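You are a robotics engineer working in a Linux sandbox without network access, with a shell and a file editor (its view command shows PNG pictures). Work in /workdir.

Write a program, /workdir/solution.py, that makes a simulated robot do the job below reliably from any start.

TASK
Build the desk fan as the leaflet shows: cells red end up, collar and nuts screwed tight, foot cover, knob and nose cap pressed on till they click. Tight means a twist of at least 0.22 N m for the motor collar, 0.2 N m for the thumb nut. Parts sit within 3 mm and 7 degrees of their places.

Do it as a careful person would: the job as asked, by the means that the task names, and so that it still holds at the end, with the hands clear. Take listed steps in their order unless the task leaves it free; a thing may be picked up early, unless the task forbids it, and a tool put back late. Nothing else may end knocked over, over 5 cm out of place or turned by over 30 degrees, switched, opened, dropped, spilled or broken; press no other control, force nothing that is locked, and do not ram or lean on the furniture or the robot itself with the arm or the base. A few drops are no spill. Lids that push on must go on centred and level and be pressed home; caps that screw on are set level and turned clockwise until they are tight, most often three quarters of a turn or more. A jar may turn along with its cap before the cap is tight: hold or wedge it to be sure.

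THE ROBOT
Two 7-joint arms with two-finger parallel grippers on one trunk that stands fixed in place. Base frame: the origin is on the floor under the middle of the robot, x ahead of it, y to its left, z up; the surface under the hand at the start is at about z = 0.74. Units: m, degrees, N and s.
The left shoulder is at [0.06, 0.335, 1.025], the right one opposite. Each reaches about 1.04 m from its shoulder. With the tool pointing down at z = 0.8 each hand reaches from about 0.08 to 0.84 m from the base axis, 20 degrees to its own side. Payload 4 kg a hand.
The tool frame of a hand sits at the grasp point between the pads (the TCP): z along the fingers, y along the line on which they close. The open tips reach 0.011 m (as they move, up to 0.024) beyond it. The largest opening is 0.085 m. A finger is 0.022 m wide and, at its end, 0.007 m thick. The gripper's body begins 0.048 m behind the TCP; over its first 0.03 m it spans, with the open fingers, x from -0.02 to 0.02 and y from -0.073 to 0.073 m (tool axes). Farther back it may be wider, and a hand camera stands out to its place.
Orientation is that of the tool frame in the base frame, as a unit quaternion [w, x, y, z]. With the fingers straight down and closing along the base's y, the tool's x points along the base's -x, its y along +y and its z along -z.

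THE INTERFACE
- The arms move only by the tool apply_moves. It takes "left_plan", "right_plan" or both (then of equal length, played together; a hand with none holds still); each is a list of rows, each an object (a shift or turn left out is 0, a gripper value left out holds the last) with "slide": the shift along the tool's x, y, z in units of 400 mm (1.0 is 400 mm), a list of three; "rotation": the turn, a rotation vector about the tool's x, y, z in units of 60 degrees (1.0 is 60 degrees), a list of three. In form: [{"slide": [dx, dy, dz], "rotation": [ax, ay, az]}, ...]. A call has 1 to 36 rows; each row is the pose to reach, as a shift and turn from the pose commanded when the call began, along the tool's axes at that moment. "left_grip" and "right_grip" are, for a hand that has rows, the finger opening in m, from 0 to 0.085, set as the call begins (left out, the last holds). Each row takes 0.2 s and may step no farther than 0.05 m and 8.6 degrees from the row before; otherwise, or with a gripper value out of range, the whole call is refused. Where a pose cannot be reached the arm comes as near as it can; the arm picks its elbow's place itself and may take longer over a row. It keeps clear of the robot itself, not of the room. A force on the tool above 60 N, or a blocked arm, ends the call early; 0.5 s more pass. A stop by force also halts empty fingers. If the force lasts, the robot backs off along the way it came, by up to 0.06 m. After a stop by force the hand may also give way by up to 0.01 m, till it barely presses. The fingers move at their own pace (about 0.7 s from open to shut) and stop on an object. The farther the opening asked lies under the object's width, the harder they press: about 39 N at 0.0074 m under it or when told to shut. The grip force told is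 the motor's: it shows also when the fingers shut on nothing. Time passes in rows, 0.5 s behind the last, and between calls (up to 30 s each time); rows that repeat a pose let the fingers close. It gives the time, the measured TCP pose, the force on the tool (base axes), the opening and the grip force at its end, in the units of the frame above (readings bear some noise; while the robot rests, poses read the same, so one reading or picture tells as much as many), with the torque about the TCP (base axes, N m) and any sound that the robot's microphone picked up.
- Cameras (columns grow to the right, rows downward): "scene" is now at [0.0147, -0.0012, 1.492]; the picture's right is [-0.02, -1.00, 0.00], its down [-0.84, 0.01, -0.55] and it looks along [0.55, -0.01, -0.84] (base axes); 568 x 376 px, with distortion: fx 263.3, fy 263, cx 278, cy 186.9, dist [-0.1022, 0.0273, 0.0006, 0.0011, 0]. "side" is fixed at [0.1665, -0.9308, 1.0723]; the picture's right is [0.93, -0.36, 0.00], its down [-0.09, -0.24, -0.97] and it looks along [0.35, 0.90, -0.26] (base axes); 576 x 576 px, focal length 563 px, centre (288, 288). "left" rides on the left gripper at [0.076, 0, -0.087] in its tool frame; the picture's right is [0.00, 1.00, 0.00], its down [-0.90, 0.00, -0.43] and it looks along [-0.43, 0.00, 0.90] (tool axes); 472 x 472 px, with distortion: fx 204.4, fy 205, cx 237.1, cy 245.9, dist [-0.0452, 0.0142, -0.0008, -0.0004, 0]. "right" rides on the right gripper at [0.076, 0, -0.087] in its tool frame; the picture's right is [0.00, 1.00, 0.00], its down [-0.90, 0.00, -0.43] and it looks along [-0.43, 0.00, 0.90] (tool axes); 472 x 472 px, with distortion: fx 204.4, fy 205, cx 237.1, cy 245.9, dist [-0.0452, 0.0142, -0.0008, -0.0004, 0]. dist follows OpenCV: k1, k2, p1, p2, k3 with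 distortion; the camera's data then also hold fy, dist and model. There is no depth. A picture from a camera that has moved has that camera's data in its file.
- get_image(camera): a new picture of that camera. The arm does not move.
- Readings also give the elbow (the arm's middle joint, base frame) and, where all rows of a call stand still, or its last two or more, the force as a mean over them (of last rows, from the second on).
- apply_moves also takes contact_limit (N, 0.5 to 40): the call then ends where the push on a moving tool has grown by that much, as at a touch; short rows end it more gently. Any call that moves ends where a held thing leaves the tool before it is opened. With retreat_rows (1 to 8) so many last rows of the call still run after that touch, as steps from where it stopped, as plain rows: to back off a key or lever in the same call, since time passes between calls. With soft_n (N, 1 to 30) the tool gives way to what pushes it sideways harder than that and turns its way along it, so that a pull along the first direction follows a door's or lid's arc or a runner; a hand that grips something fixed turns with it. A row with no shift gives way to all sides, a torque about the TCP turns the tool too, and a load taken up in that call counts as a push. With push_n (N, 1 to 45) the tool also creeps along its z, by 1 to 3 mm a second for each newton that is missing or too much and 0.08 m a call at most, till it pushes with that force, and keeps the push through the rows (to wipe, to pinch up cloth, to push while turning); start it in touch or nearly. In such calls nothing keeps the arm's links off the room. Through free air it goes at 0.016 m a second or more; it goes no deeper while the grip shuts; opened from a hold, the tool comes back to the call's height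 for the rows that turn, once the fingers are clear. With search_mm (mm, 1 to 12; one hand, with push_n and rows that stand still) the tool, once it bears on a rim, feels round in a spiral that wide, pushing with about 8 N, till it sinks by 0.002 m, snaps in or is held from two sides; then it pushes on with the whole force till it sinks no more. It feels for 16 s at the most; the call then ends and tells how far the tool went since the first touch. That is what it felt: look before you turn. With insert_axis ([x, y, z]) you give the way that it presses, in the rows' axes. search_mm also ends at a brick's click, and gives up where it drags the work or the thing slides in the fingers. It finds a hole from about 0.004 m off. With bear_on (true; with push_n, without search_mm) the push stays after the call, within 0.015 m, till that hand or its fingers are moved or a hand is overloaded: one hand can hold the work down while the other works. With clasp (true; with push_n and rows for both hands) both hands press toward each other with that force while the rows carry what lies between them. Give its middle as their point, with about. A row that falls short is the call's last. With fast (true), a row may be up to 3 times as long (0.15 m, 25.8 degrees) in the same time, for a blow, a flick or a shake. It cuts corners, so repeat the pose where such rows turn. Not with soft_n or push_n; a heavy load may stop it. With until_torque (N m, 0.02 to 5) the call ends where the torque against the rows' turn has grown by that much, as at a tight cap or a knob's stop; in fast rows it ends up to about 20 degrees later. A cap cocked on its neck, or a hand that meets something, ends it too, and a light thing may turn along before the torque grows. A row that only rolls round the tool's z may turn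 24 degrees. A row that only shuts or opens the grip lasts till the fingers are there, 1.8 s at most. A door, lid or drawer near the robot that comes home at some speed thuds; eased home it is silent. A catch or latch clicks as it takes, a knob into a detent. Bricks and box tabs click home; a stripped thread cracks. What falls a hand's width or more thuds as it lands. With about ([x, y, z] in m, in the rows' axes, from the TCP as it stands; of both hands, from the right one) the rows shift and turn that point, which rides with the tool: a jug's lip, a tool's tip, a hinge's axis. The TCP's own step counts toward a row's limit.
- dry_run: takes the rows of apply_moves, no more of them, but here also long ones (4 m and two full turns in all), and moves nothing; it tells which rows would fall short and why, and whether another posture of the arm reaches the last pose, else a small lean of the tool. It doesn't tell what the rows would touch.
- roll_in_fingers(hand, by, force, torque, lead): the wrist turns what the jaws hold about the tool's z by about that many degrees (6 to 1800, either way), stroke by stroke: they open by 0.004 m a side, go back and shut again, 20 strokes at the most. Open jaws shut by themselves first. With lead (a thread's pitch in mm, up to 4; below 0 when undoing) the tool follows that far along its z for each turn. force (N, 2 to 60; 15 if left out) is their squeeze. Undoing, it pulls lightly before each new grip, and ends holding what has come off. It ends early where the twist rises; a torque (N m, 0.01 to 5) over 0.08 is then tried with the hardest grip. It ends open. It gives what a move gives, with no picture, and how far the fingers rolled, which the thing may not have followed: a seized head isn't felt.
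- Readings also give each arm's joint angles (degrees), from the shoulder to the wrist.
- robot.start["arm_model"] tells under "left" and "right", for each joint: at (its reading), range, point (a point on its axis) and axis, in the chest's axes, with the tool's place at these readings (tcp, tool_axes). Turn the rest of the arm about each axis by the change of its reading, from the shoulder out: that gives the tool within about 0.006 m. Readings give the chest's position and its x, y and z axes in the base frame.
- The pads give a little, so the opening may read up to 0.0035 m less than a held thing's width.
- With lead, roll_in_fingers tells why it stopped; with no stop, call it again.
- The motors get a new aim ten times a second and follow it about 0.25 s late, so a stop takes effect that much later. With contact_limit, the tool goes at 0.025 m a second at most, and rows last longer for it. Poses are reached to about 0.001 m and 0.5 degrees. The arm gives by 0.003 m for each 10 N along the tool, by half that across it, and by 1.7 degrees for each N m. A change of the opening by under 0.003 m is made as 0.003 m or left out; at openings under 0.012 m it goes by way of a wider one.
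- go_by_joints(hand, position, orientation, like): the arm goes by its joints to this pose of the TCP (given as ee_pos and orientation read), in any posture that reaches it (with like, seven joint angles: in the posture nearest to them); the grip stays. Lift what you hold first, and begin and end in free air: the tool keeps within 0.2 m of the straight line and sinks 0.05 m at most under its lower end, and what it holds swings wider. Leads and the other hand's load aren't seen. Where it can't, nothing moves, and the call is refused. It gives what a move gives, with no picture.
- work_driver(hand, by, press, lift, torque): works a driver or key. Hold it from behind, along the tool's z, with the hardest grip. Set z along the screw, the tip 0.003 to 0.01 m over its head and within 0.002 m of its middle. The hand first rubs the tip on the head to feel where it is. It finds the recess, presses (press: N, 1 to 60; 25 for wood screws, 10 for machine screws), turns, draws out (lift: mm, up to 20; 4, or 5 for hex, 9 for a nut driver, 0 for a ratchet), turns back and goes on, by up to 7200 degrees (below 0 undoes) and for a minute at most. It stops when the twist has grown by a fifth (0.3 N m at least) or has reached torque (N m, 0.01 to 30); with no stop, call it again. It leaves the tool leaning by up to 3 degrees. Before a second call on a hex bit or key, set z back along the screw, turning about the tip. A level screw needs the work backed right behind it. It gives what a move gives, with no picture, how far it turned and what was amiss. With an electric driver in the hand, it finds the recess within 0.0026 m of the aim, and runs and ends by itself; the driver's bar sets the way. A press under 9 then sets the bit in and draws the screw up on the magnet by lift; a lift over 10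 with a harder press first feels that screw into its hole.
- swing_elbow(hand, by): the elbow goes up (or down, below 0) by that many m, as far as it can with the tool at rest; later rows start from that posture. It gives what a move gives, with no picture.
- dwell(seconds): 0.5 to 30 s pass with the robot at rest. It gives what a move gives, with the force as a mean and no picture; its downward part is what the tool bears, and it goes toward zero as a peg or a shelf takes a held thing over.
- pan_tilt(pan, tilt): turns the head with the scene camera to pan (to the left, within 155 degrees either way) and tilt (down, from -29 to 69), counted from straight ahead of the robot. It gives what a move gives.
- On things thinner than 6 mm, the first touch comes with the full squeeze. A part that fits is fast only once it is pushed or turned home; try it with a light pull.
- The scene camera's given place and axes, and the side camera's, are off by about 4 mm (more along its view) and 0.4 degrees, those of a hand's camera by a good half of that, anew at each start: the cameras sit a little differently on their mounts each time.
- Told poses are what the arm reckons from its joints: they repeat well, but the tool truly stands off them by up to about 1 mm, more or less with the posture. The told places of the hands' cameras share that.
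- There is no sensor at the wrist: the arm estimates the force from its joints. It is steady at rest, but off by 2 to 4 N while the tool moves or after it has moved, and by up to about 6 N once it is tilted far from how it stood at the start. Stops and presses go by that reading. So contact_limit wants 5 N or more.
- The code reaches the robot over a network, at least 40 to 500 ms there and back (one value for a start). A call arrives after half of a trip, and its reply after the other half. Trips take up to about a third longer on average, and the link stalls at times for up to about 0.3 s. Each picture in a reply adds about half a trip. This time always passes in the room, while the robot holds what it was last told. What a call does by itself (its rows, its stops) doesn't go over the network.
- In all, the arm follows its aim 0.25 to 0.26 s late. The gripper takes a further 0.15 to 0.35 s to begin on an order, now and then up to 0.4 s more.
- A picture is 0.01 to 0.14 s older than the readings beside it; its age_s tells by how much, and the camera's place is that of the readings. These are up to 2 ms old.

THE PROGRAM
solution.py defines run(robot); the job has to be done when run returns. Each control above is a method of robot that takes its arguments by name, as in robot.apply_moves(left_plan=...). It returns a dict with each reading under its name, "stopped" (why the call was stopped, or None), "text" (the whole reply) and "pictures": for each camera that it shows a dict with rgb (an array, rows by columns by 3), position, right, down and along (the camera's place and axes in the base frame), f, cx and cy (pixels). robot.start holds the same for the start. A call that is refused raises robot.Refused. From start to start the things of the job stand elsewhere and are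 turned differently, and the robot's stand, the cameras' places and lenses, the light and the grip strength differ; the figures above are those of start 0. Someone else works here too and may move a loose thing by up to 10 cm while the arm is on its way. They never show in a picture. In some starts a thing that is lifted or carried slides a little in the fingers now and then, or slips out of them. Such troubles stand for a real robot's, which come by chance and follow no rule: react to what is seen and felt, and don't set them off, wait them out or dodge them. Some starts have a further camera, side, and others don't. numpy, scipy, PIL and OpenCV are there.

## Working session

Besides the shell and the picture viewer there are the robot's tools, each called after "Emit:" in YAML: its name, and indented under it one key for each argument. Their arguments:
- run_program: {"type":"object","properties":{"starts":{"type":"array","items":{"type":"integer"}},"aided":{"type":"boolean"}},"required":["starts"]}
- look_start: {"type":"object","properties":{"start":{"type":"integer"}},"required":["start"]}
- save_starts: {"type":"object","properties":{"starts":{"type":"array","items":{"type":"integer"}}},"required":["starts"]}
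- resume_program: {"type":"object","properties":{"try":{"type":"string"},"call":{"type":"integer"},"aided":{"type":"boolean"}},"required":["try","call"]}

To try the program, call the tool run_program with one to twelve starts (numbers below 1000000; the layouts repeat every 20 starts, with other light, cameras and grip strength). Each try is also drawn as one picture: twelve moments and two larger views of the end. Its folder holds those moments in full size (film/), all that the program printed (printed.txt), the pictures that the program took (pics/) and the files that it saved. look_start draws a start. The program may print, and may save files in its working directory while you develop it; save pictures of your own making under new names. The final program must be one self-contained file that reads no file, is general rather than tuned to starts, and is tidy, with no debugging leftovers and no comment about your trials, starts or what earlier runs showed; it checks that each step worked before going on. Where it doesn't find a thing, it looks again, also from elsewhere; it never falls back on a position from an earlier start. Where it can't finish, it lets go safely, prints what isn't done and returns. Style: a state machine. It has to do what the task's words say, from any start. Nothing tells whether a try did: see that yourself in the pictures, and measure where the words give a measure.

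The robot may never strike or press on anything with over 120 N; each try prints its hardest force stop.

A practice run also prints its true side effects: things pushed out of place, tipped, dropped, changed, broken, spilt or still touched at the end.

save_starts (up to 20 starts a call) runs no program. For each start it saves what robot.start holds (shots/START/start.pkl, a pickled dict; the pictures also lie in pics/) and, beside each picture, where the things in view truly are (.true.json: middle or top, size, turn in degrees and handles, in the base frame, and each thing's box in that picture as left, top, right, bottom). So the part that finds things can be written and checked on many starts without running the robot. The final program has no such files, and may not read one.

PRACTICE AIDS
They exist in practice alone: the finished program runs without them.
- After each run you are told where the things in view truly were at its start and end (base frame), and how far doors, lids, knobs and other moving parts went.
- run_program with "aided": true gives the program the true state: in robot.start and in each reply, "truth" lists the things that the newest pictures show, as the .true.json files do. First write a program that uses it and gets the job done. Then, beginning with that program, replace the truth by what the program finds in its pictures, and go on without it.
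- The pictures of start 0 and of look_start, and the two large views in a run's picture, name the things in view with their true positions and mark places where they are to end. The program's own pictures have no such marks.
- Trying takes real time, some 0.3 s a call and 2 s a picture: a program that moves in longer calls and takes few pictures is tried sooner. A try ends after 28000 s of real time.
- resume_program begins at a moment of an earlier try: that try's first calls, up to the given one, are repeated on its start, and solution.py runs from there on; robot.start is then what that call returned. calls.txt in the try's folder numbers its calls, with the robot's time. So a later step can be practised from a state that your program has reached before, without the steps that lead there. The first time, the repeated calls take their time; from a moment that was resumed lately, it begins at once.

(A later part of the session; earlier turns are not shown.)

```bash
cd /workdir; cat src/e_arm.py src/f_plan.py
```

```text
# ---------------------------------------------------------------- an arm

SHOULDERS = {'left': np.array([0.06, 0.335, 1.025]), 'right': np.array([0.06, -0.335, 1.025])}
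UPPER_ARM, FOREARM, HAND = 0.4207, 0.3144, 0.3095
STRETCH = (0.29, 0.726)     # from the shoulder to the wrist
MOST_BEND, MOST_TWIST = 110, 140
ELBOW_UP = [0, 20, 0, 80, 0, 80, 0]
WIDE_OPEN = 0.085
TRAVEL_GAP = 14 * MM
ROW_TURN, MOST_ROWS = 8.4, 36
GIVE = 0.3 * MM     # for each newton along the tool
PUSH_STEP = 1.5 * MM


class Slipped(Exception):
    """The part has left the fingers."""


class Blocked(Exception):
    """A move through free air met something or fell short."""


def pointing(direction, yaw):
    """The tool's axes with the fingers along direction and the camera on the side of yaw."""
    return swing(-Z, direction) @ turn(Z, yaw) @ np.diag([1.0, -1, -1])


def raised(pose, height):
    return shifted(pose, height * Z)


class Arm:
    def __init__(self, robot, side, bench):
        self.robot, self.side, self.bench = robot, side, bench
        self.shoulder = SHOULDERS[side]
        self.home = frame(self.shoulder * (0, 1.55, 1) + 0.36 * X, pointing(-Z, 0))
        self.camera = Camera(robot.start['pictures'][side])
        self.reading = robot.start
        self.aim = self.pose    # the commanded pose, from which rows are counted
        self.load = None        # the held part's body, posed in the tool's frame
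        self.clicks = 0         # how many have been heard

    @property
    def pose(self):
        w, x, y, z = self.reading[self.side + '_orientation']
        return frame(self.reading[self.side + '_ee_pos'], Rotation.from_quat([x, y, z, w]).as_matrix())

    @property
    def width(self):
        return self.reading[self.side + '_grip_width']

    @property
    def force(self):
        return np.array(self.reading[self.side + '_contact_force'])

    @property
    def torque(self):
        return np.array(self.reading[self.side + '_torque'])

    @property
    def held(self):
        return Body(self.load.shape, self.pose @ self.load.pose)

    # ---- reach

    def to_wrist(self, pose):
        return pose[:3, 3] - HAND * pose[:3, 2] - self.shoulder

    def twist(self, pose):
        """About what the last joint reads in this pose."""
        return wrap(bearing(swing(pose[:3, 2], -Z) @ pose[:3, 0]) - bearing(self.to_wrist(pose)))

    def overreach(self, pose):
        """1 if the wrist would be too far out or bent too far, -1 if it would be too near, else 0."""
        offset = self.to_wrist(pose)
        length = norm(offset)
        if length < STRETCH[0] or offset[0] < 0.1:
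            return -1
        if length > STRETCH[1]:
            return 1
        dip = np.degrees(np.arccos((FOREARM ** 2 + length ** 2 - UPPER_ARM ** 2) / (2 * FOREARM * length)))
        return int(angle(turn(unit(np.cross(Z, offset)), dip) @ offset, pose[:3, 2]) > MOST_BEND)

    def strain(self, pose):
        """How awkward the pose is; infinite if it is out of reach."""
        twist = self.twist(pose)
        if abs(twist) > MOST_TWIST or self.overreach(pose):
            return np.inf
        stretch = max(0, norm(self.to_wrist(pose)) - 0.7)
        return (twist / 130) ** 2 + (angle(pose[:3, 2], -Z) / 35) ** 2 + (stretch / 0.04) ** 2

    def within_reach(self, pose, about):
        """The pose, leant about a point as far as it takes to reach it."""
        side = unit(np.cross(about - self.shoulder, Z))
        for _ in range(30):
            way = self.overreach(pose)
            if not way:
                break
            pose = turned(pose, turn(side, 2 * way), about)
        return pose

    # ---- moves

    def between(self, a, b, step, step_turn=ROW_TURN):
        """Poses from a to b; the hand turns the way round that its last joint allows."""
        yaws = [bearing(self.to_wrist(pose)) + self.twist(pose) for pose in (a, b)]
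        lean = turn_of(swing(a[:3, 2], b[:3, 2]))
        shift = b[:3, 3] - a[:3, 3]
        count = max(1, int(np.ceil(max(norm(shift) / step, (norm(lean) + abs(yaws[1] - yaws[0])) / step_turn) - 1e-6)))
        return [frame(a[:3, 3] + t * shift, pointing(turn(lean, t) @ a[:3, 2], yaws[0] + t * (yaws[1] - yaws[0])))
                for t in np.arange(1, count + 1) / count]

    def rows(self, poses):
        steps = [inverse(self.aim) @ pose for pose in poses]
        return [{'slide': (step[:3, 3] / 0.4).tolist(), 'rotation': (turn_of(step[:3, :3]) / 60).tolist()} for step in steps]

    def move(self, *goals, step=0.04, opening=None, rest=0, **stops):
        """Goes straight from goal to goal. Tells whether one of the stops asked for ended the move."""
        path = [pose for a, b in zip((self.aim, *goals), goals) for pose in self.between(a, b, step)]
        path += path[-1:] * rest
        options = stops if opening is None else {**stops, self.side + '_grip': float(np.clip(opening, 0, WIDE_OPEN))}
        for first in range(0, len(path), MOST_ROWS):
            poses = path[first:first + MOST_ROWS]
            self.reading = self.robot.apply_moves(**{self.side + '_plan': self.rows(poses)}, **options)
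            self.clicks += any(sound in str(self.reading.get('heard')) for sound in ('click', 'snap'))
            stopped, short = self.reading['stopped'], 'out of reach' in self.reading['text']
            self.aim = self.pose if stopped or short else poses[-1]
            if self.load and opening is None and ('left the tool' in (stopped or '') or self.width < 2 * MM):
                raise Slipped
            if stopped and not stops or short and norm(poses[-1][:3, 3] - self.pose[:3, 3]) > 4 * MM:
                raise Blocked(stopped or 'the arm fell short')
            if stopped:
                return True
        return False

    def grip(self, opening):
        self.move(self.aim, opening=opening)

    def settle(self):
        """Takes the little that the joints' friction left over into the next move."""
        if norm(self.force) > 15:
            raise Blocked('the hand leans on something')
        self.aim = self.pose

    def approach(self, pose):
        self.move(pose, step=0.012, rest=2)
        self.settle()

    def feel(self, pose, force, step=4 * MM):
        """Goes toward the pose till it meets that force; tells whether it did."""
        return self.move(pose, step=step, rest=1, contact_limit=force)

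    def feel_round(self, force):
        """Feels in a spiral for the hole under the held part and pushes it in; gives the pose that it ends in."""
        self.move(self.aim, rest=1, push_n=force, search_mm=4, insert_axis=(-self.aim[2, :3]).tolist())
        pose = self.pose
        self.aim = raised(pose, -max(0, self.force[2]) * GIVE)
        self.move(pose, step=2 * MM)
        return pose

    def push(self, force):
        """Presses down step by step till something clicks or that force is reached, and eases off again."""
        clicks, most = self.clicks, self.force[2] + force
        for _ in range(int(force * 2 * GIVE / PUSH_STEP) + 4):
            self.feel(raised(self.aim, -PUSH_STEP), 25)
            if self.clicks > clicks or self.force[2] > most:
                break
        self.move(raised(self.aim, self.pose[2, 3] - self.aim[2, 3]), step=5 * MM, contact_limit=40)

    def wind(self, axis, degrees, pitch=0, wait=0, **options):
        """Turns about an upright axis, following a thread of that pitch, after so many rows at rest."""
        angles = [0] * wait + list(spaced(0, abs(degrees), ROW_TURN - 0.1)[1:] * np.sign(degrees))
        return self.move(*[raised(turned(self.aim, turn(Z, a), axis), pitch * a / 360) for a in angles], **options)

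    def turned_since(self, pose, most):
        """By how much the hand has turned about the upright since it was in that pose; most is what was asked."""
        return most / 2 + wrap(bearing(self.aim[:3, 1]) - bearing(pose[:3, 1]) - most / 2)

    def headroom(self, pose, skyline, opening):
        """How far the hand has to rise from this pose to pass over everything, with its load."""
        rise = skyline.rise(pose, hand_boxes(0, opening, TRAVEL_GAP))
        if self.load:
            rise = max(rise, skyline.rise(pose @ self.load.pose, solid_boxes(self.load.shape, TRAVEL_GAP)))
        return rise + TRAVEL_GAP

    def travel(self, goal, opening=None):
        """Goes to the goal up, over and down, as high as it takes to pass what stands between."""
        skyline, widest = self.bench.skyline(), max(self.width, opening or 0)
        step = 0.02 if self.load else 0.035
        path = [self.aim, *self.between(self.aim, goal, step)]
        for _ in range(2):
            heights = maximum_filter1d([pose[2, 3] + self.headroom(pose, skyline, widest) for pose in path], 3)
            heights = np.maximum(heights, [pose[2, 3] for pose in path])
            heights = np.minimum(np.maximum.accumulate(heights), np.maximum.accumulate(heights[::-1])[::-1])
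            path = [raised(pose, height - pose[2, 3]) for pose, height in zip(path, heights)]
            path = [self.within_reach(pose, pose[:3, 3]) for pose in path]
        if opening is not None and path[0][2, 3] > self.aim[2, 3] + MM:
            self.move(path[0], step=step)
        self.move(*path, goal, step=1.3 * step, opening=opening, rest=2)
        self.settle()

    def unfold(self):
        """Goes home in the posture that the reach is reckoned for."""
        x, y, z, w = Rotation.from_matrix(self.home[:3, :3]).as_quat()
        self.reading = self.robot.go_by_joints(hand=self.side, position=self.home[:3, 3].tolist(),
                                               orientation=[w, x, y, z], like=ELBOW_UP)
        self.aim = self.pose

    def park(self):
        if norm(self.pose[:3, 3] - self.home[:3, 3]) > 0.02:
            self.travel(self.home)

    # ---- pictures

    def view(self):
        picture = self.robot.get_image(camera=self.side)['pictures'][self.side]
        return View(self.camera, picture, Body(hand_shape(self.width), self.pose))

    def look(self, target, distance, slope=0, side=0, twist=0):
        """A view of the target from slope degrees off the vertical, toward side, counted from the shoulder's side."""
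        outward, skyline = bearing(target - self.shoulder), self.bench.skyline()
        sight = turn(np.cross(heading(outward + side), Z), slope) @ -Z
        axes = pointing(unit(sight - Z + 0.25 * heading(outward + twist)), outward + twist)
        for distance in distance + np.arange(0, 0.2, 0.01):
            pose = self.within_reach(frame(target - distance * sight - axes @ CAMERA, axes), target)
            if self.headroom(pose, skyline, WIDE_OPEN) <= 0:
                break
        self.travel(pose, WIDE_OPEN)
        return self.view()


# ---------------------------------------------------------------- planning a grasp

SLANTS = (0, 8, 15, 22, 30, 37, 45, 53, 60, 75, 90, 105, 120, 127, 135, 143, 150, 165, 180)
MOST_LEAN = 62
PLAYS = (14 * MM, 7 * MM)       # by how much the fingers are wider than the part on their way in
TIGHT, ROOMY, UNDER = 1.5 * MM, 6 * MM, 1.2 * MM    # gaps beside and under the fingers
LIFT = 0.05
LEAST_STROKE = 40


@dataclass
class Stance:
    pose: np.ndarray    # the part's
    opening: float
    fall: float         # the part is let go this far over the pose
    cost: float


@dataclass
class Plan:
    arm: Arm
    grip: Grip
    hold: np.ndarray    # the tool's pose in the part's frame
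    start: Stance
    goal: Stance
    seat: int           # None if the part is only put down
    cost: float
    in_place: bool = False  # the part is in its seat already, but not yet fast


def holds(kind, seating):
    """Each grip with the tool's pose in the part's frame, and what that costs; a slanted pad takes it near its corner."""
    for grip, slant in itertools.product(kind.grips, sorted({*SLANTS, *np.negative(SLANTS[:-1])}, key=abs)):
        if seating and (not grip.fits or abs(slant) > MOST_LEAN):
            continue
        depths = spaced(*grip.depth, max(1.5 * MM, np.ptp(grip.depth) / 4))[::-1]
        for closing, depth in itertools.product([Y] if grip.across is None else [grip.across, -grip.across], depths):
            along = turn(closing, slant) @ (X if abs(closing[2]) == 1 else -Z)
            axes = np.column_stack([np.cross(closing, along), closing, along])
            aside = 5 * MM * np.clip(axes[2, 0] / 0.3, -1, 1) * (abs(slant) < 45 and abs(closing[2]) < 1)
            hold = frame(grip.centre + axes @ (aside, 0, depth - fingertip(grip.width)), axes)
            yield grip, hold, 0.8 * ((grip.depth[1] - depth) / np.ptp(grip.depth)) ** 2


def crowding(tool, grip, opening, skyline, beside):
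    """How far the hand would have to rise for its fingers to close, with that gap beside them."""
    return skyline.rise(tool, hand_boxes(grip.width, opening, beside)) + UNDER


def best_stance(arm, grip, hold, choices, skyline, rise, most_fall, most_cost, shape=None):
    """Of the part's poses with their costs, the one in which the arm best has it in this hold.

    If the part's shape is given, the hand has to come down over that too.
    """
    ranked = []
    for pose, cost in choices:
        tool = pose @ hold
        if angle(tool[:3, 2], -Z) <= MOST_LEAN and abs(tool[2, 1]) < 0.3 and arm.strain(tool) < np.inf:
            ranked.append((cost + arm.strain(raised(tool, rise)) + 4 * abs(tool[2, 1]), pose))
    best = None
    for (cost, pose), play in itertools.product(sorted(ranked, key=lambda choice: choice[0]), PLAYS):
        if cost >= most_cost:
            break
        tool, opening = pose @ hold, min(grip.width + play, WIDE_OPEN)
        if shape and crowding(tool, grip, opening, Skyline(apply(pose, shape.cloud)), TIGHT) > 0:
            continue
        fall = max(0, crowding(tool, grip, opening, skyline, TIGHT))
        if fall <= most_fall:
            cost += fall / 0.01 + 0.3 * PLAYS.index(play) + (crowding(tool, grip, opening, skyline, ROOMY) > fall + MM)
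            if cost < most_cost:
                best, most_cost = Stance(pose, opening, fall, cost), cost
    return best


def stroke_range(arm, tool, axis, grip, opening, skyline, step):
    """How far the hand can turn about an upright axis: clockwise and counterclockwise, in degrees."""
    limits = []
    for way in (-step, step):
        free = 0
        while abs(free) < 2 * MOST_TWIST:
            pose = turned(tool, turn(Z, free + way), axis)
            if arm.strain(pose) == np.inf or crowding(pose, grip, opening, skyline, TIGHT) > 0:
                break
            free += way
        limits.append(free)
    return limits


def goal_stance(arm, kind, grip, hold, goals, skyline, seating, most_cost=np.inf):
    """The best stance at one of the goals; a part that only slides into its seat may be let go a little over it."""
    rise = kind.entry + 0.025 if seating else LIFT
    most_fall = np.clip(kind.entry - 6 * MM, 0, 12 * MM) * (seating and kind.joint == 'slide')
    goal = best_stance(arm, grip, hold, goals, skyline, rise, most_fall, most_cost)
    if goal and seating and kind.joint == 'screw':
        span = np.ptp(stroke_range(arm, goal.pose @ hold, goal.pose[:3, 3], grip, goal.opening, skyline, 4))
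        if span < LEAST_STROKE:
            return None
        goal.cost += 200 / span - 0.7
    return goal


def best_plan(arm, bench, part, goals, seat=None):
    """The cheapest way for the arm to take the part to one of the goals, which come with their costs."""
    kind, skyline, best = part.kind, bench.skyline(part), None
    starts = [(pose, 0) for pose in likenesses(kind, part.pose)]
    for grip, hold, cost in holds(kind, seat is not None):
        left = (best.cost if best else np.inf) - cost
        start = best_stance(arm, grip, hold, starts, skyline, LIFT, 0, left, kind.shape)
        goal = start and goal_stance(arm, kind, grip, hold, goals, skyline, seat is not None, left - start.cost)
        if goal and start.cost + goal.cost < left:
            best = Plan(arm, grip, hold, start, goal, seat, cost + start.cost + goal.cost)
    return best


def seat_goals(bench, kind, seat):
    return [(pose, 0) for pose in likenesses(kind, bench.seat(kind, seat))]


def rest_goals(arm, bench, part, up, near):
    """Poses on free spots with this direction of the part up, best those with its top toward the arm."""
    kind, tip = part.kind, swing(up, Z)
    corners = (kind.shape.corners - kind.shape.middle) @ tip.T
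    goals = []
    for spot, cost in bench.free_spots(part, norm(corners[:, :2]).max(), near):
        for yaw in range(0, 360, 15):
            axes = turn(Z, yaw) @ tip
            pose = frame(spot - corners[:, 2].min() * Z - axes @ kind.shape.middle, axes)
            goals.append((pose, cost + 1 + axes[:2, 2] @ unit((spot - arm.shoulder)[:2])))
    return goals
```

```bash
cd /workdir; cat src/g_machine.py
```

```text
# ---------------------------------------------------------------- the state machine

MOST_TRIES = 14
HOVER = 14 * MM
TOUCH, GRIPPED_PRESS, FINGERTIP_PRESS = 6, 22, 46   # N
TIGHT_TWIST = 0.28                                  # N m
TEST_TURN = 15


class GiveUp(Exception):
    """The job cannot be taken any farther."""


class Job:
    """Each state is a method that returns the next state."""

    def __init__(self, robot):
        self.robot, self.bench = robot, Bench()
        self.arms = [Arm(robot, side, self.bench) for side in SHOULDERS]
        self.arm, self.part, self.plan = self.arms[0], None, None
        self.views = []         # of the part, since it was last moved
        self.load_support = 0   # how clearly the held part's edges showed when it was taken

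    def work(self):
        state = self.survey
        while state:
            try:
                state = state()
            except Slipped:
                state = self.dropped
            except (Blocked, self.robot.Refused) as reason:
                print('Blocked:', reason)
                self.count_try()
                state = self.back_off

    def count_try(self):
        if self.part is None:
            raise GiveUp('the arms cannot look round the bench')
        self.part.tries += 1
        if self.part.tries > MOST_TRIES:
            raise GiveUp(f'the {self.part.kind.name} does not go into its place')

    def use(self, arm):
        if arm is not self.arm:
            self.arm.park()
        self.arm = arm
        return arm

    def arms_for(self, point):
        """The arms, the one on the point's side of the jig first."""
        return self.arms if point[1] > self.bench.jig.pose[1, 3] + 0.08 else self.arms[::-1]

    # ---- finding things

    def survey(self):
        bench = self.bench
        for arm in self.arms:
            arm.unfold()
        for pan, tilt in ((-8, 48), (-20, 55), (5, 42)):
            self.robot.pan_tilt(pan=pan, tilt=tilt)
            picture = self.robot.get_image(camera='scene')['pictures']['scene']
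            if bench.find_fixtures(View(Camera(picture), picture)):
                break
        else:
            raise GiveUp('the jig and the tray are not to be seen')
        views = []
        for arm, side in zip(self.arms, (1, -1)):
            self.calibrate(self.use(arm))
            views.append([arm.look(bench.base.pose[:3, 3] + (x, side * y, 0), 0.25) for x in (0.07, -0.13) for y in (0.22, 0.38)])
        left, right = views
        outline = Body(TRAY_OUTLINE, bench.tray.pose)
        bench.tray.pose = fit([outline], right, [bench.base], (8, 8, FIXED, FIXED, FIXED, 3), (8, 6, 4, 3)) @ outline.pose
        middle, tray = bench.base.pose[:2, 3], bench.tray.pose[:2, 3]
        for kind in (DRUM, GUARD, ROTOR, COVER):
            bench.take_stock(kind, left, middle + (-0.3, 0.08), middle + (0.36, 0.56))
        for kind in (CELL, SWITCH, MOTOR, COLLAR, KNOB, BUSH, NUT, CAP):
            bench.take_stock(kind, right, tray - 0.18, tray + 0.18)
        bench.outline = cv2.convexHull(bench.cloud(*bench.fixtures)[:, :2].astype(np.float32))[:, 0]
        return self.choose

    def calibrate(self, arm):
        """Learns how the arm's camera sits, from views of the base from all round."""
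        bench = self.bench
        for distance in (0.19, 0.23, 0.16):
            middle = bench.base.pose[:3, 3] + (-0.025, 0, 0.02)
            views = [arm.look(middle, distance, *stand) for stand in ((0, 0, 0), (35, 0, 0), (25, 70, 80), (25, -70, -80))]
            views[0].learn_table(bench.base.pose[:3, 3])
            if arm is self.arms[0]:
                bench.fit_jig(views)
            if bench.fit_mount(arm.camera, views):
                return
        raise GiveUp('the base is not to be made out in the jig')

    def choose(self):
        """Takes up the next part of the leaflet."""
        waiting = [part for part in self.bench.parts if part.seat is None]
        if not waiting:
            return None
        self.part = min((part for part in waiting if part.kind is waiting[0].kind), key=lambda part: part.pose is None)
        return self.look

    def look(self):
        """Looks at the part from close by."""
        bench, part = self.bench, self.part
        self.count_try()
        if part.last_seen is None:
            return self.search
        target = part.last_seen
        arm = self.use(self.arms_for(target)[0])
        stands = [(35, 0), (0, 0)]
        if part.disturbed:
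            stands = [(35, 110), (35, -110)] + stands
        elif part.pose is not None and abs(part.pose[2, 2]) < 0.5:
            stands[0] = 45, wrap(2 * (bearing(part.pose[:3, 2]) - bearing(target - arm.shoulder))) / 2
        self.views = [arm.look(target, 0.13 + 0.6 * part.shape.radius, *stand) for stand in stands]
        if not bench.locate(part, self.views):
            return self.search
        if norm(part.middle - target) > 0.03:
            return self.look
        part.disturbed = False
        bench.check_neighbours(part, self.views)
        return self.make_plan

    def search(self):
        """Looks for a lost part round where it was, and then all over the bench."""
        bench, part = self.bench, self.part
        part.disturbed, middle = True, bench.base.pose[:3, 3]
        spots = [middle + (x, y, 0) for x in (-0.17, -0.02, 0.12) for y in np.arange(-0.48, 0.5, 0.16)]
        likeliest = part.last_seen
        if likeliest is None:
            likeliest = bench.tray.middle if part.shape.radius < 0.05 else middle + 0.3 * Y
        for spot in sorted(spots, key=lambda spot: norm(spot - likeliest)):
            arm = self.use(self.arms_for(spot)[0])
            views = [arm.look(spot, 0.22, slope) for slope in (0, 25)]
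            found = bench.search(part, views, spot[:2] - NEARBY, spot[:2] + NEARBY)
            if found:
                part.place(found[0].pose)
                return self.look
        raise GiveUp(f'the {part.kind.name} is not to be found')

    # ---- moving a part

    def destinations(self, arm, body, seat):
        """Where the arm may take the part, the best first: the seat or None, and the poses with their costs."""
        bench, part = self.bench, self.part
        if seat is not None:
            yield seat, seat_goals(bench, part.kind, seat)
        for up in [Z] if body.pose[2, 2] > 0.7 else [Z, Y, -Y, X, -X]:
            near = body.middle if up @ body.pose[2, :3] < 0.99 else bench.base.pose[:3, 3] - 0.1 * X
            yield None, rest_goals(arm, bench, part, up, near)

    def make_plan(self):
        """Plans to take the part to its seat, or else to put it down in a better way."""
        bench, part, arms = self.bench, self.part, self.arms_for(self.part.middle)
        seat, height = bench.seat_under(part)
        if seat is not None and height < PLACED and (part.fast or part.kind.joint == 'slide'):
            return self.done(seat)
        in_place, part.fast = seat is not None, False
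        seat = seat if in_place else bench.free_seats(part.kind)[0]
        for choices in zip(*[self.destinations(arm, part, seat) for arm in arms]):
            for arm, (number, goals) in zip(arms, choices):
                self.plan = best_plan(arm, bench, part, goals, number)
                if self.plan and (number is not None or not in_place):
                    self.plan.in_place = in_place
                    return self.pick
        print(f'The {part.kind.name} seems to lie where the fingers cannot take it.')
        part.disturbed, part.tries = True, part.tries + 3
        return self.look

    def pick(self):
        """Makes sure from just over the part that it is still there, and takes it."""
        bench, part, plan = self.bench, self.part, self.plan
        arm, part.pose = self.use(plan.arm), plan.start.pose
        tool = part.pose @ plan.hold
        over = Skyline(apply(part.pose, part.shape.cloud)).rise(tool, hand_boxes(0, plan.start.opening, 0))
        arm.travel(arm.within_reach(raised(tool, over + 6 * MM), tool[:3, 3]), plan.start.opening)
        if not bench.still_there(part, arm.view(), self.views):
            return self.look
        part.disturbed = True
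        if arm.feel(part.pose @ plan.hold, 8, step=5 * MM):
            return self.back_off
        arm.grip(0)
        if not -4 * MM < arm.width - plan.grip.width < 2.5 * MM:
            arm.grip(plan.start.opening)
            return self.back_off
        pose = inverse(arm.pose) @ part.pose
        arm.load, part.pose = Body(part.shape, shifted(pose, -apply(pose, plan.grip.centre) * Y)), None
        part.disturbed, self.load_support = False, self.fit_load(arm.view())
        if plan.in_place:
            return self.fasten()
        arm.move(raised(arm.aim, 0.02), step=0.01)
        return self.carry

    def fit_load(self, view):
        """Fits the held part's place between the fingers a little better; tells how clearly its edges show there."""
        arm, axes = self.arm, turn(Z, bearing(self.arm.pose[:3, 1]) - 90)
        moved = fit([arm.held], [view], [], (1, 0.6, 0.1, 0.3, 0.3, 1), axes=axes)
        arm.load.pose = inverse(arm.pose) @ moved @ arm.held.pose
        return edge_support([arm.held], [view], [])[0]

    def load_has_slid(self, view):
        """Follows the held part in the fingers. One that is held off its middle can swing as well as slide."""
        arm, held = self.arm, self.arm.held
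        pinch = apply(held.pose, self.plan.grip.centre)
        slide = fit_slide(held, arm.pose[:3, 2], view, self.bench.bodies())
        arm.load.pose = shifted(arm.load.pose, slide * Z)
        support, before = self.fit_load(view), self.load_support
        self.load_support = support
        if support < 0.7 * before and norm(held.middle - pinch) > 12 * MM:
            swung = fit_swing(held, arm.pose, pinch, view)
            if edge_support([swung], [view], [])[0] > max(0.3, 1.4 * support):
                arm.load.pose = inverse(arm.pose) @ swung.pose
                self.load_support = self.fit_load(view)
                return True
        return slide > 2.5 * MM

    def goal_tool(self):
        """The tool's pose with the part at its goal."""
        plan, goal = self.plan, self.plan.goal.pose
        if plan.seat is not None:
            goal = nearest_likeness(self.part.kind, self.bench.seat(self.part.kind, plan.seat), goal)
        return goal @ inverse(self.arm.load.pose)

    def carry(self):
        """Takes the part to just over its goal, and looks how it and its seat stand."""
        arm, seating = self.arm, self.plan.seat is not None
        arm.travel(raised(self.goal_tool(), self.part.kind.entry * seating + HOVER))
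        view = arm.view()
        if self.load_has_slid(view):
            print(f'The {self.part.kind.name} has slid in the fingers.')
            self.count_try()
            return self.new_goal
        if not seating:
            return self.put_down
        self.bench.fit_base([view], arm.held)
        return self.insert

    def new_goal(self):
        """Finds a goal for the part as it is held now."""
        arm, plan, skyline = self.arm, self.plan, self.bench.skyline()
        plan.hold = inverse(arm.load.pose)
        for seat, goals in self.destinations(arm, arm.held, plan.seat):
            goal = goal_stance(arm, self.part.kind, plan.grip, plan.hold, goals, skyline, seat is not None)
            if goal:
                plan.goal, plan.seat = goal, seat
                return self.carry
        self.lay_aside()
        return self.look

    def let_go(self, opening):
        arm, pose = self.arm, self.arm.held.pose
        arm.load = None
        self.part.place(pose)
        arm.grip(opening)

    def put_down(self):
        self.arm.feel(raised(self.goal_tool(), -3 * MM), TOUCH)
        self.let_go(self.plan.goal.opening)
        self.part.place(self.plan.goal.pose)
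        return self.look

    def lay_aside(self):
        """Lowers the held part on to the nearest free spot, whichever way up it is, and lets go."""
        arm, held = self.arm, self.arm.held
        spots = self.bench.free_spots(self.part, held.shape.radius + 0.01, held.middle)
        pose = shifted(arm.pose, (spots[0][0] - held.middle) * (1 - Z)) if spots else arm.pose
        pose = raised(pose, arm.headroom(pose, self.bench.skyline(), arm.width))
        arm.travel(arm.within_reach(pose, pose[:3, 3]))
        arm.feel(raised(arm.aim, -0.1), TOUCH)
        self.part.disturbed = True
        self.let_go(arm.width + PLAYS[0])

    def dropped(self):
        arm, part = self.arm, self.part
        print(f'The {part.kind.name} has slipped out of the fingers.')
        part.last_seen = np.append(arm.held.middle[:2], self.bench.table + 0.02)
        part.pose, part.disturbed, arm.load = None, True, None
        return self.back_off

    def back_off(self):
        """Draws the hand back up. With the part still in it, it is tried again, or now and then taken anew."""
        arm, kind = self.arm, self.part.kind
        if arm.load and self.plan.seat is not None and kind.catch \
                and norm(arm.held.pose[:3, 3] - self.bench.seat(kind, self.plan.seat)[:3, 3]) < kind.catch + MM:
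            self.let_go(self.plan.goal.opening)
        arm.move(arm.within_reach(raised(arm.pose, 0.03), arm.pose[:3, 3]), step=0.01)
        if not arm.load:
            return self.look
        if self.part.tries % 3:
            return self.carry
        self.plan.seat = None
        return self.new_goal

    # ---- fitting a part

    def gap(self):
        """How far the held part is over its seat."""
        return self.arm.pose[2, 3] - self.goal_tool()[2, 3]

    def insert(self):
        """Lowers the part into its seat, feeling round for it if it meets a rim."""
        arm, kind, tool, fall = self.arm, self.part.kind, self.goal_tool(), self.plan.goal.fall
        arm.approach(raised(tool, kind.entry + 4 * MM))
        arm.clicks, depth = 0, tool[2, 3] + (fall or -2 * MM)
        caught = max(fall, kind.catch) + 2.5 * MM
        for force in (TOUCH + 2, GRIPPED_PRESS - 2, None):
            if not arm.feel(raised(tool, depth - tool[2, 3]), TOUCH) or self.gap() < caught:
                return self.fasten()
            if force:
                tool = arm.feel_round(force)
        self.count_try()
        return self.back_off

    def fasten(self):
        return {'slide': self.release, 'click': self.press, 'screw': self.screw}[self.part.kind.joint]

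    def press(self):
        """Presses the part home in the fingers."""
        arm = self.arm
        if not arm.clicks:
            arm.push(GRIPPED_PRESS)
        self.part.fast, arm.clicks = arm.clicks > 0, 0
        self.let_go(self.plan.goal.opening)
        return self.check if self.part.fast else self.press_with_tips

    def press_with_tips(self):
        """Presses harder than the pads hold: with the fingertips on the part's top, either side of its middle."""
        arm, part = self.arm, self.part
        seat = self.bench.seat(part.kind, self.plan.seat)
        top, opening = apply(seat, np.ptp(part.shape.corners[:, 2]) * Z), 0.3 * self.plan.grip.width
        axes = swing(arm.pose[:3, 2], -Z) @ arm.pose[:3, :3]
        tool = arm.within_reach(frame(top + fingertip(opening) * Z, axes), top)
        arm.travel(raised(tool, part.kind.catch + HOVER))
        arm.move(arm.aim, opening=opening, rest=4)
        arm.feel(raised(tool, -3 * MM), TOUCH)
        arm.push(FINGERTIP_PRESS)
        part.fast, arm.clicks = arm.clicks > 0, 0
        return self.check

    def screw(self):
        """Turns the part clockwise, stroke by stroke, till it has been felt to be tight twice running."""
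        arm, kind, grip = self.arm, self.part.kind, self.plan.grip
        axis, opening = arm.held.pose[:3, 3], grip.width + PLAYS[-1]
        lowest = raised(arm.aim, -self.gap())
        clockwise, back = stroke_range(arm, lowest, axis, grip, opening, self.bench.skyline(), 4)
        end, at, total, tight = clockwise + TEST_TURN, 0, 0, 0
        while tight < 2 and total < 360 * (kind.catch + 4 * MM) / kind.pitch:
            if at < end + TEST_TURN:
                arm.wind(axis, back - at, wait=4, opening=opening)
                arm.grip(0)
                at = back
            before, stroke = arm.aim, -TEST_TURN if tight else end - at
            stopped = arm.wind(axis, stroke, kind.pitch * (self.gap() > 0), until_torque=0.5)
            done = arm.turned_since(before, stroke)
            if tight or stopped or arm.torque[2] > TIGHT_TWIST / 2:
                tight, done = (tight + 1) * (self.twist(axis) > TIGHT_TWIST), done - TEST_TURN
            at, total = at + done, total - done
        self.part.fast = tight == 2
        return self.release

    def twist(self, axis):
        """The mean twist against a few short turns more."""
        twists = []
        for _ in range(5):
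            self.arm.wind(axis, -TEST_TURN / 5, rest=1)
            twists.append(self.arm.torque[2])
        return np.mean(twists)

    def release(self):
        self.let_go(self.plan.goal.opening)
        return self.check

    def check(self):
        """Looks whether the part is in its seat, and has not stuck on the way down."""
        arm, bench, part = self.arm, self.bench, self.part
        part.place(nearest_likeness(part.kind, bench.seat(part.kind, self.plan.seat), part.pose))
        self.views = [arm.look(part.middle, 0.12 + 0.6 * part.shape.radius, *stand) for stand in ((10, 0), (40, 30))]
        best = max((bench.sighting(part, raised(part.pose, height * MM), self.views, LEANING) for height in (0, 3, 6)),
                   key=lambda sighting: sighting.merit)
        offset = apply(best.pose, part.shape.middle) - part.middle
        if best.merit < 0.12 or norm(offset[:2]) > PLACED + MM or offset[2] > PLACED:
            part.place(best.pose)
            part.disturbed = True
        elif part.fast or part.kind.joint == 'slide':
            return self.done(self.plan.seat)
        return self.look

    def done(self, seat):
        part = self.part
        part.seat, part.pose = seat, nearest_likeness(part.kind, self.bench.seat(part.kind, seat), part.pose)
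        print(f'The {part.kind.name} is in its place.')
        return self.choose

    # ---- the end

    def finish(self):
        """Puts down what is held, takes the hands clear and says what is left to do."""
        for step in (self.lay_aside, self.lay_aside, lambda: self.let_go(WIDE_OPEN)):
            if self.arm.load:
                with contextlib.suppress(Slipped, Blocked, self.robot.Refused):
                    step()
        for arm in self.arms * 2:
            with contextlib.suppress(Blocked, self.robot.Refused):
                arm.park()
        left = [part.kind.name for part in self.bench.parts if part.seat is None]
        print('Not done: ' + ', '.join(left) if left else 'The fan is built.')


def run(robot):
    job = Job(robot)
    try:
        job.work()
    except GiveUp as reason:
        print('Giving up:', reason)
    job.finish()
```

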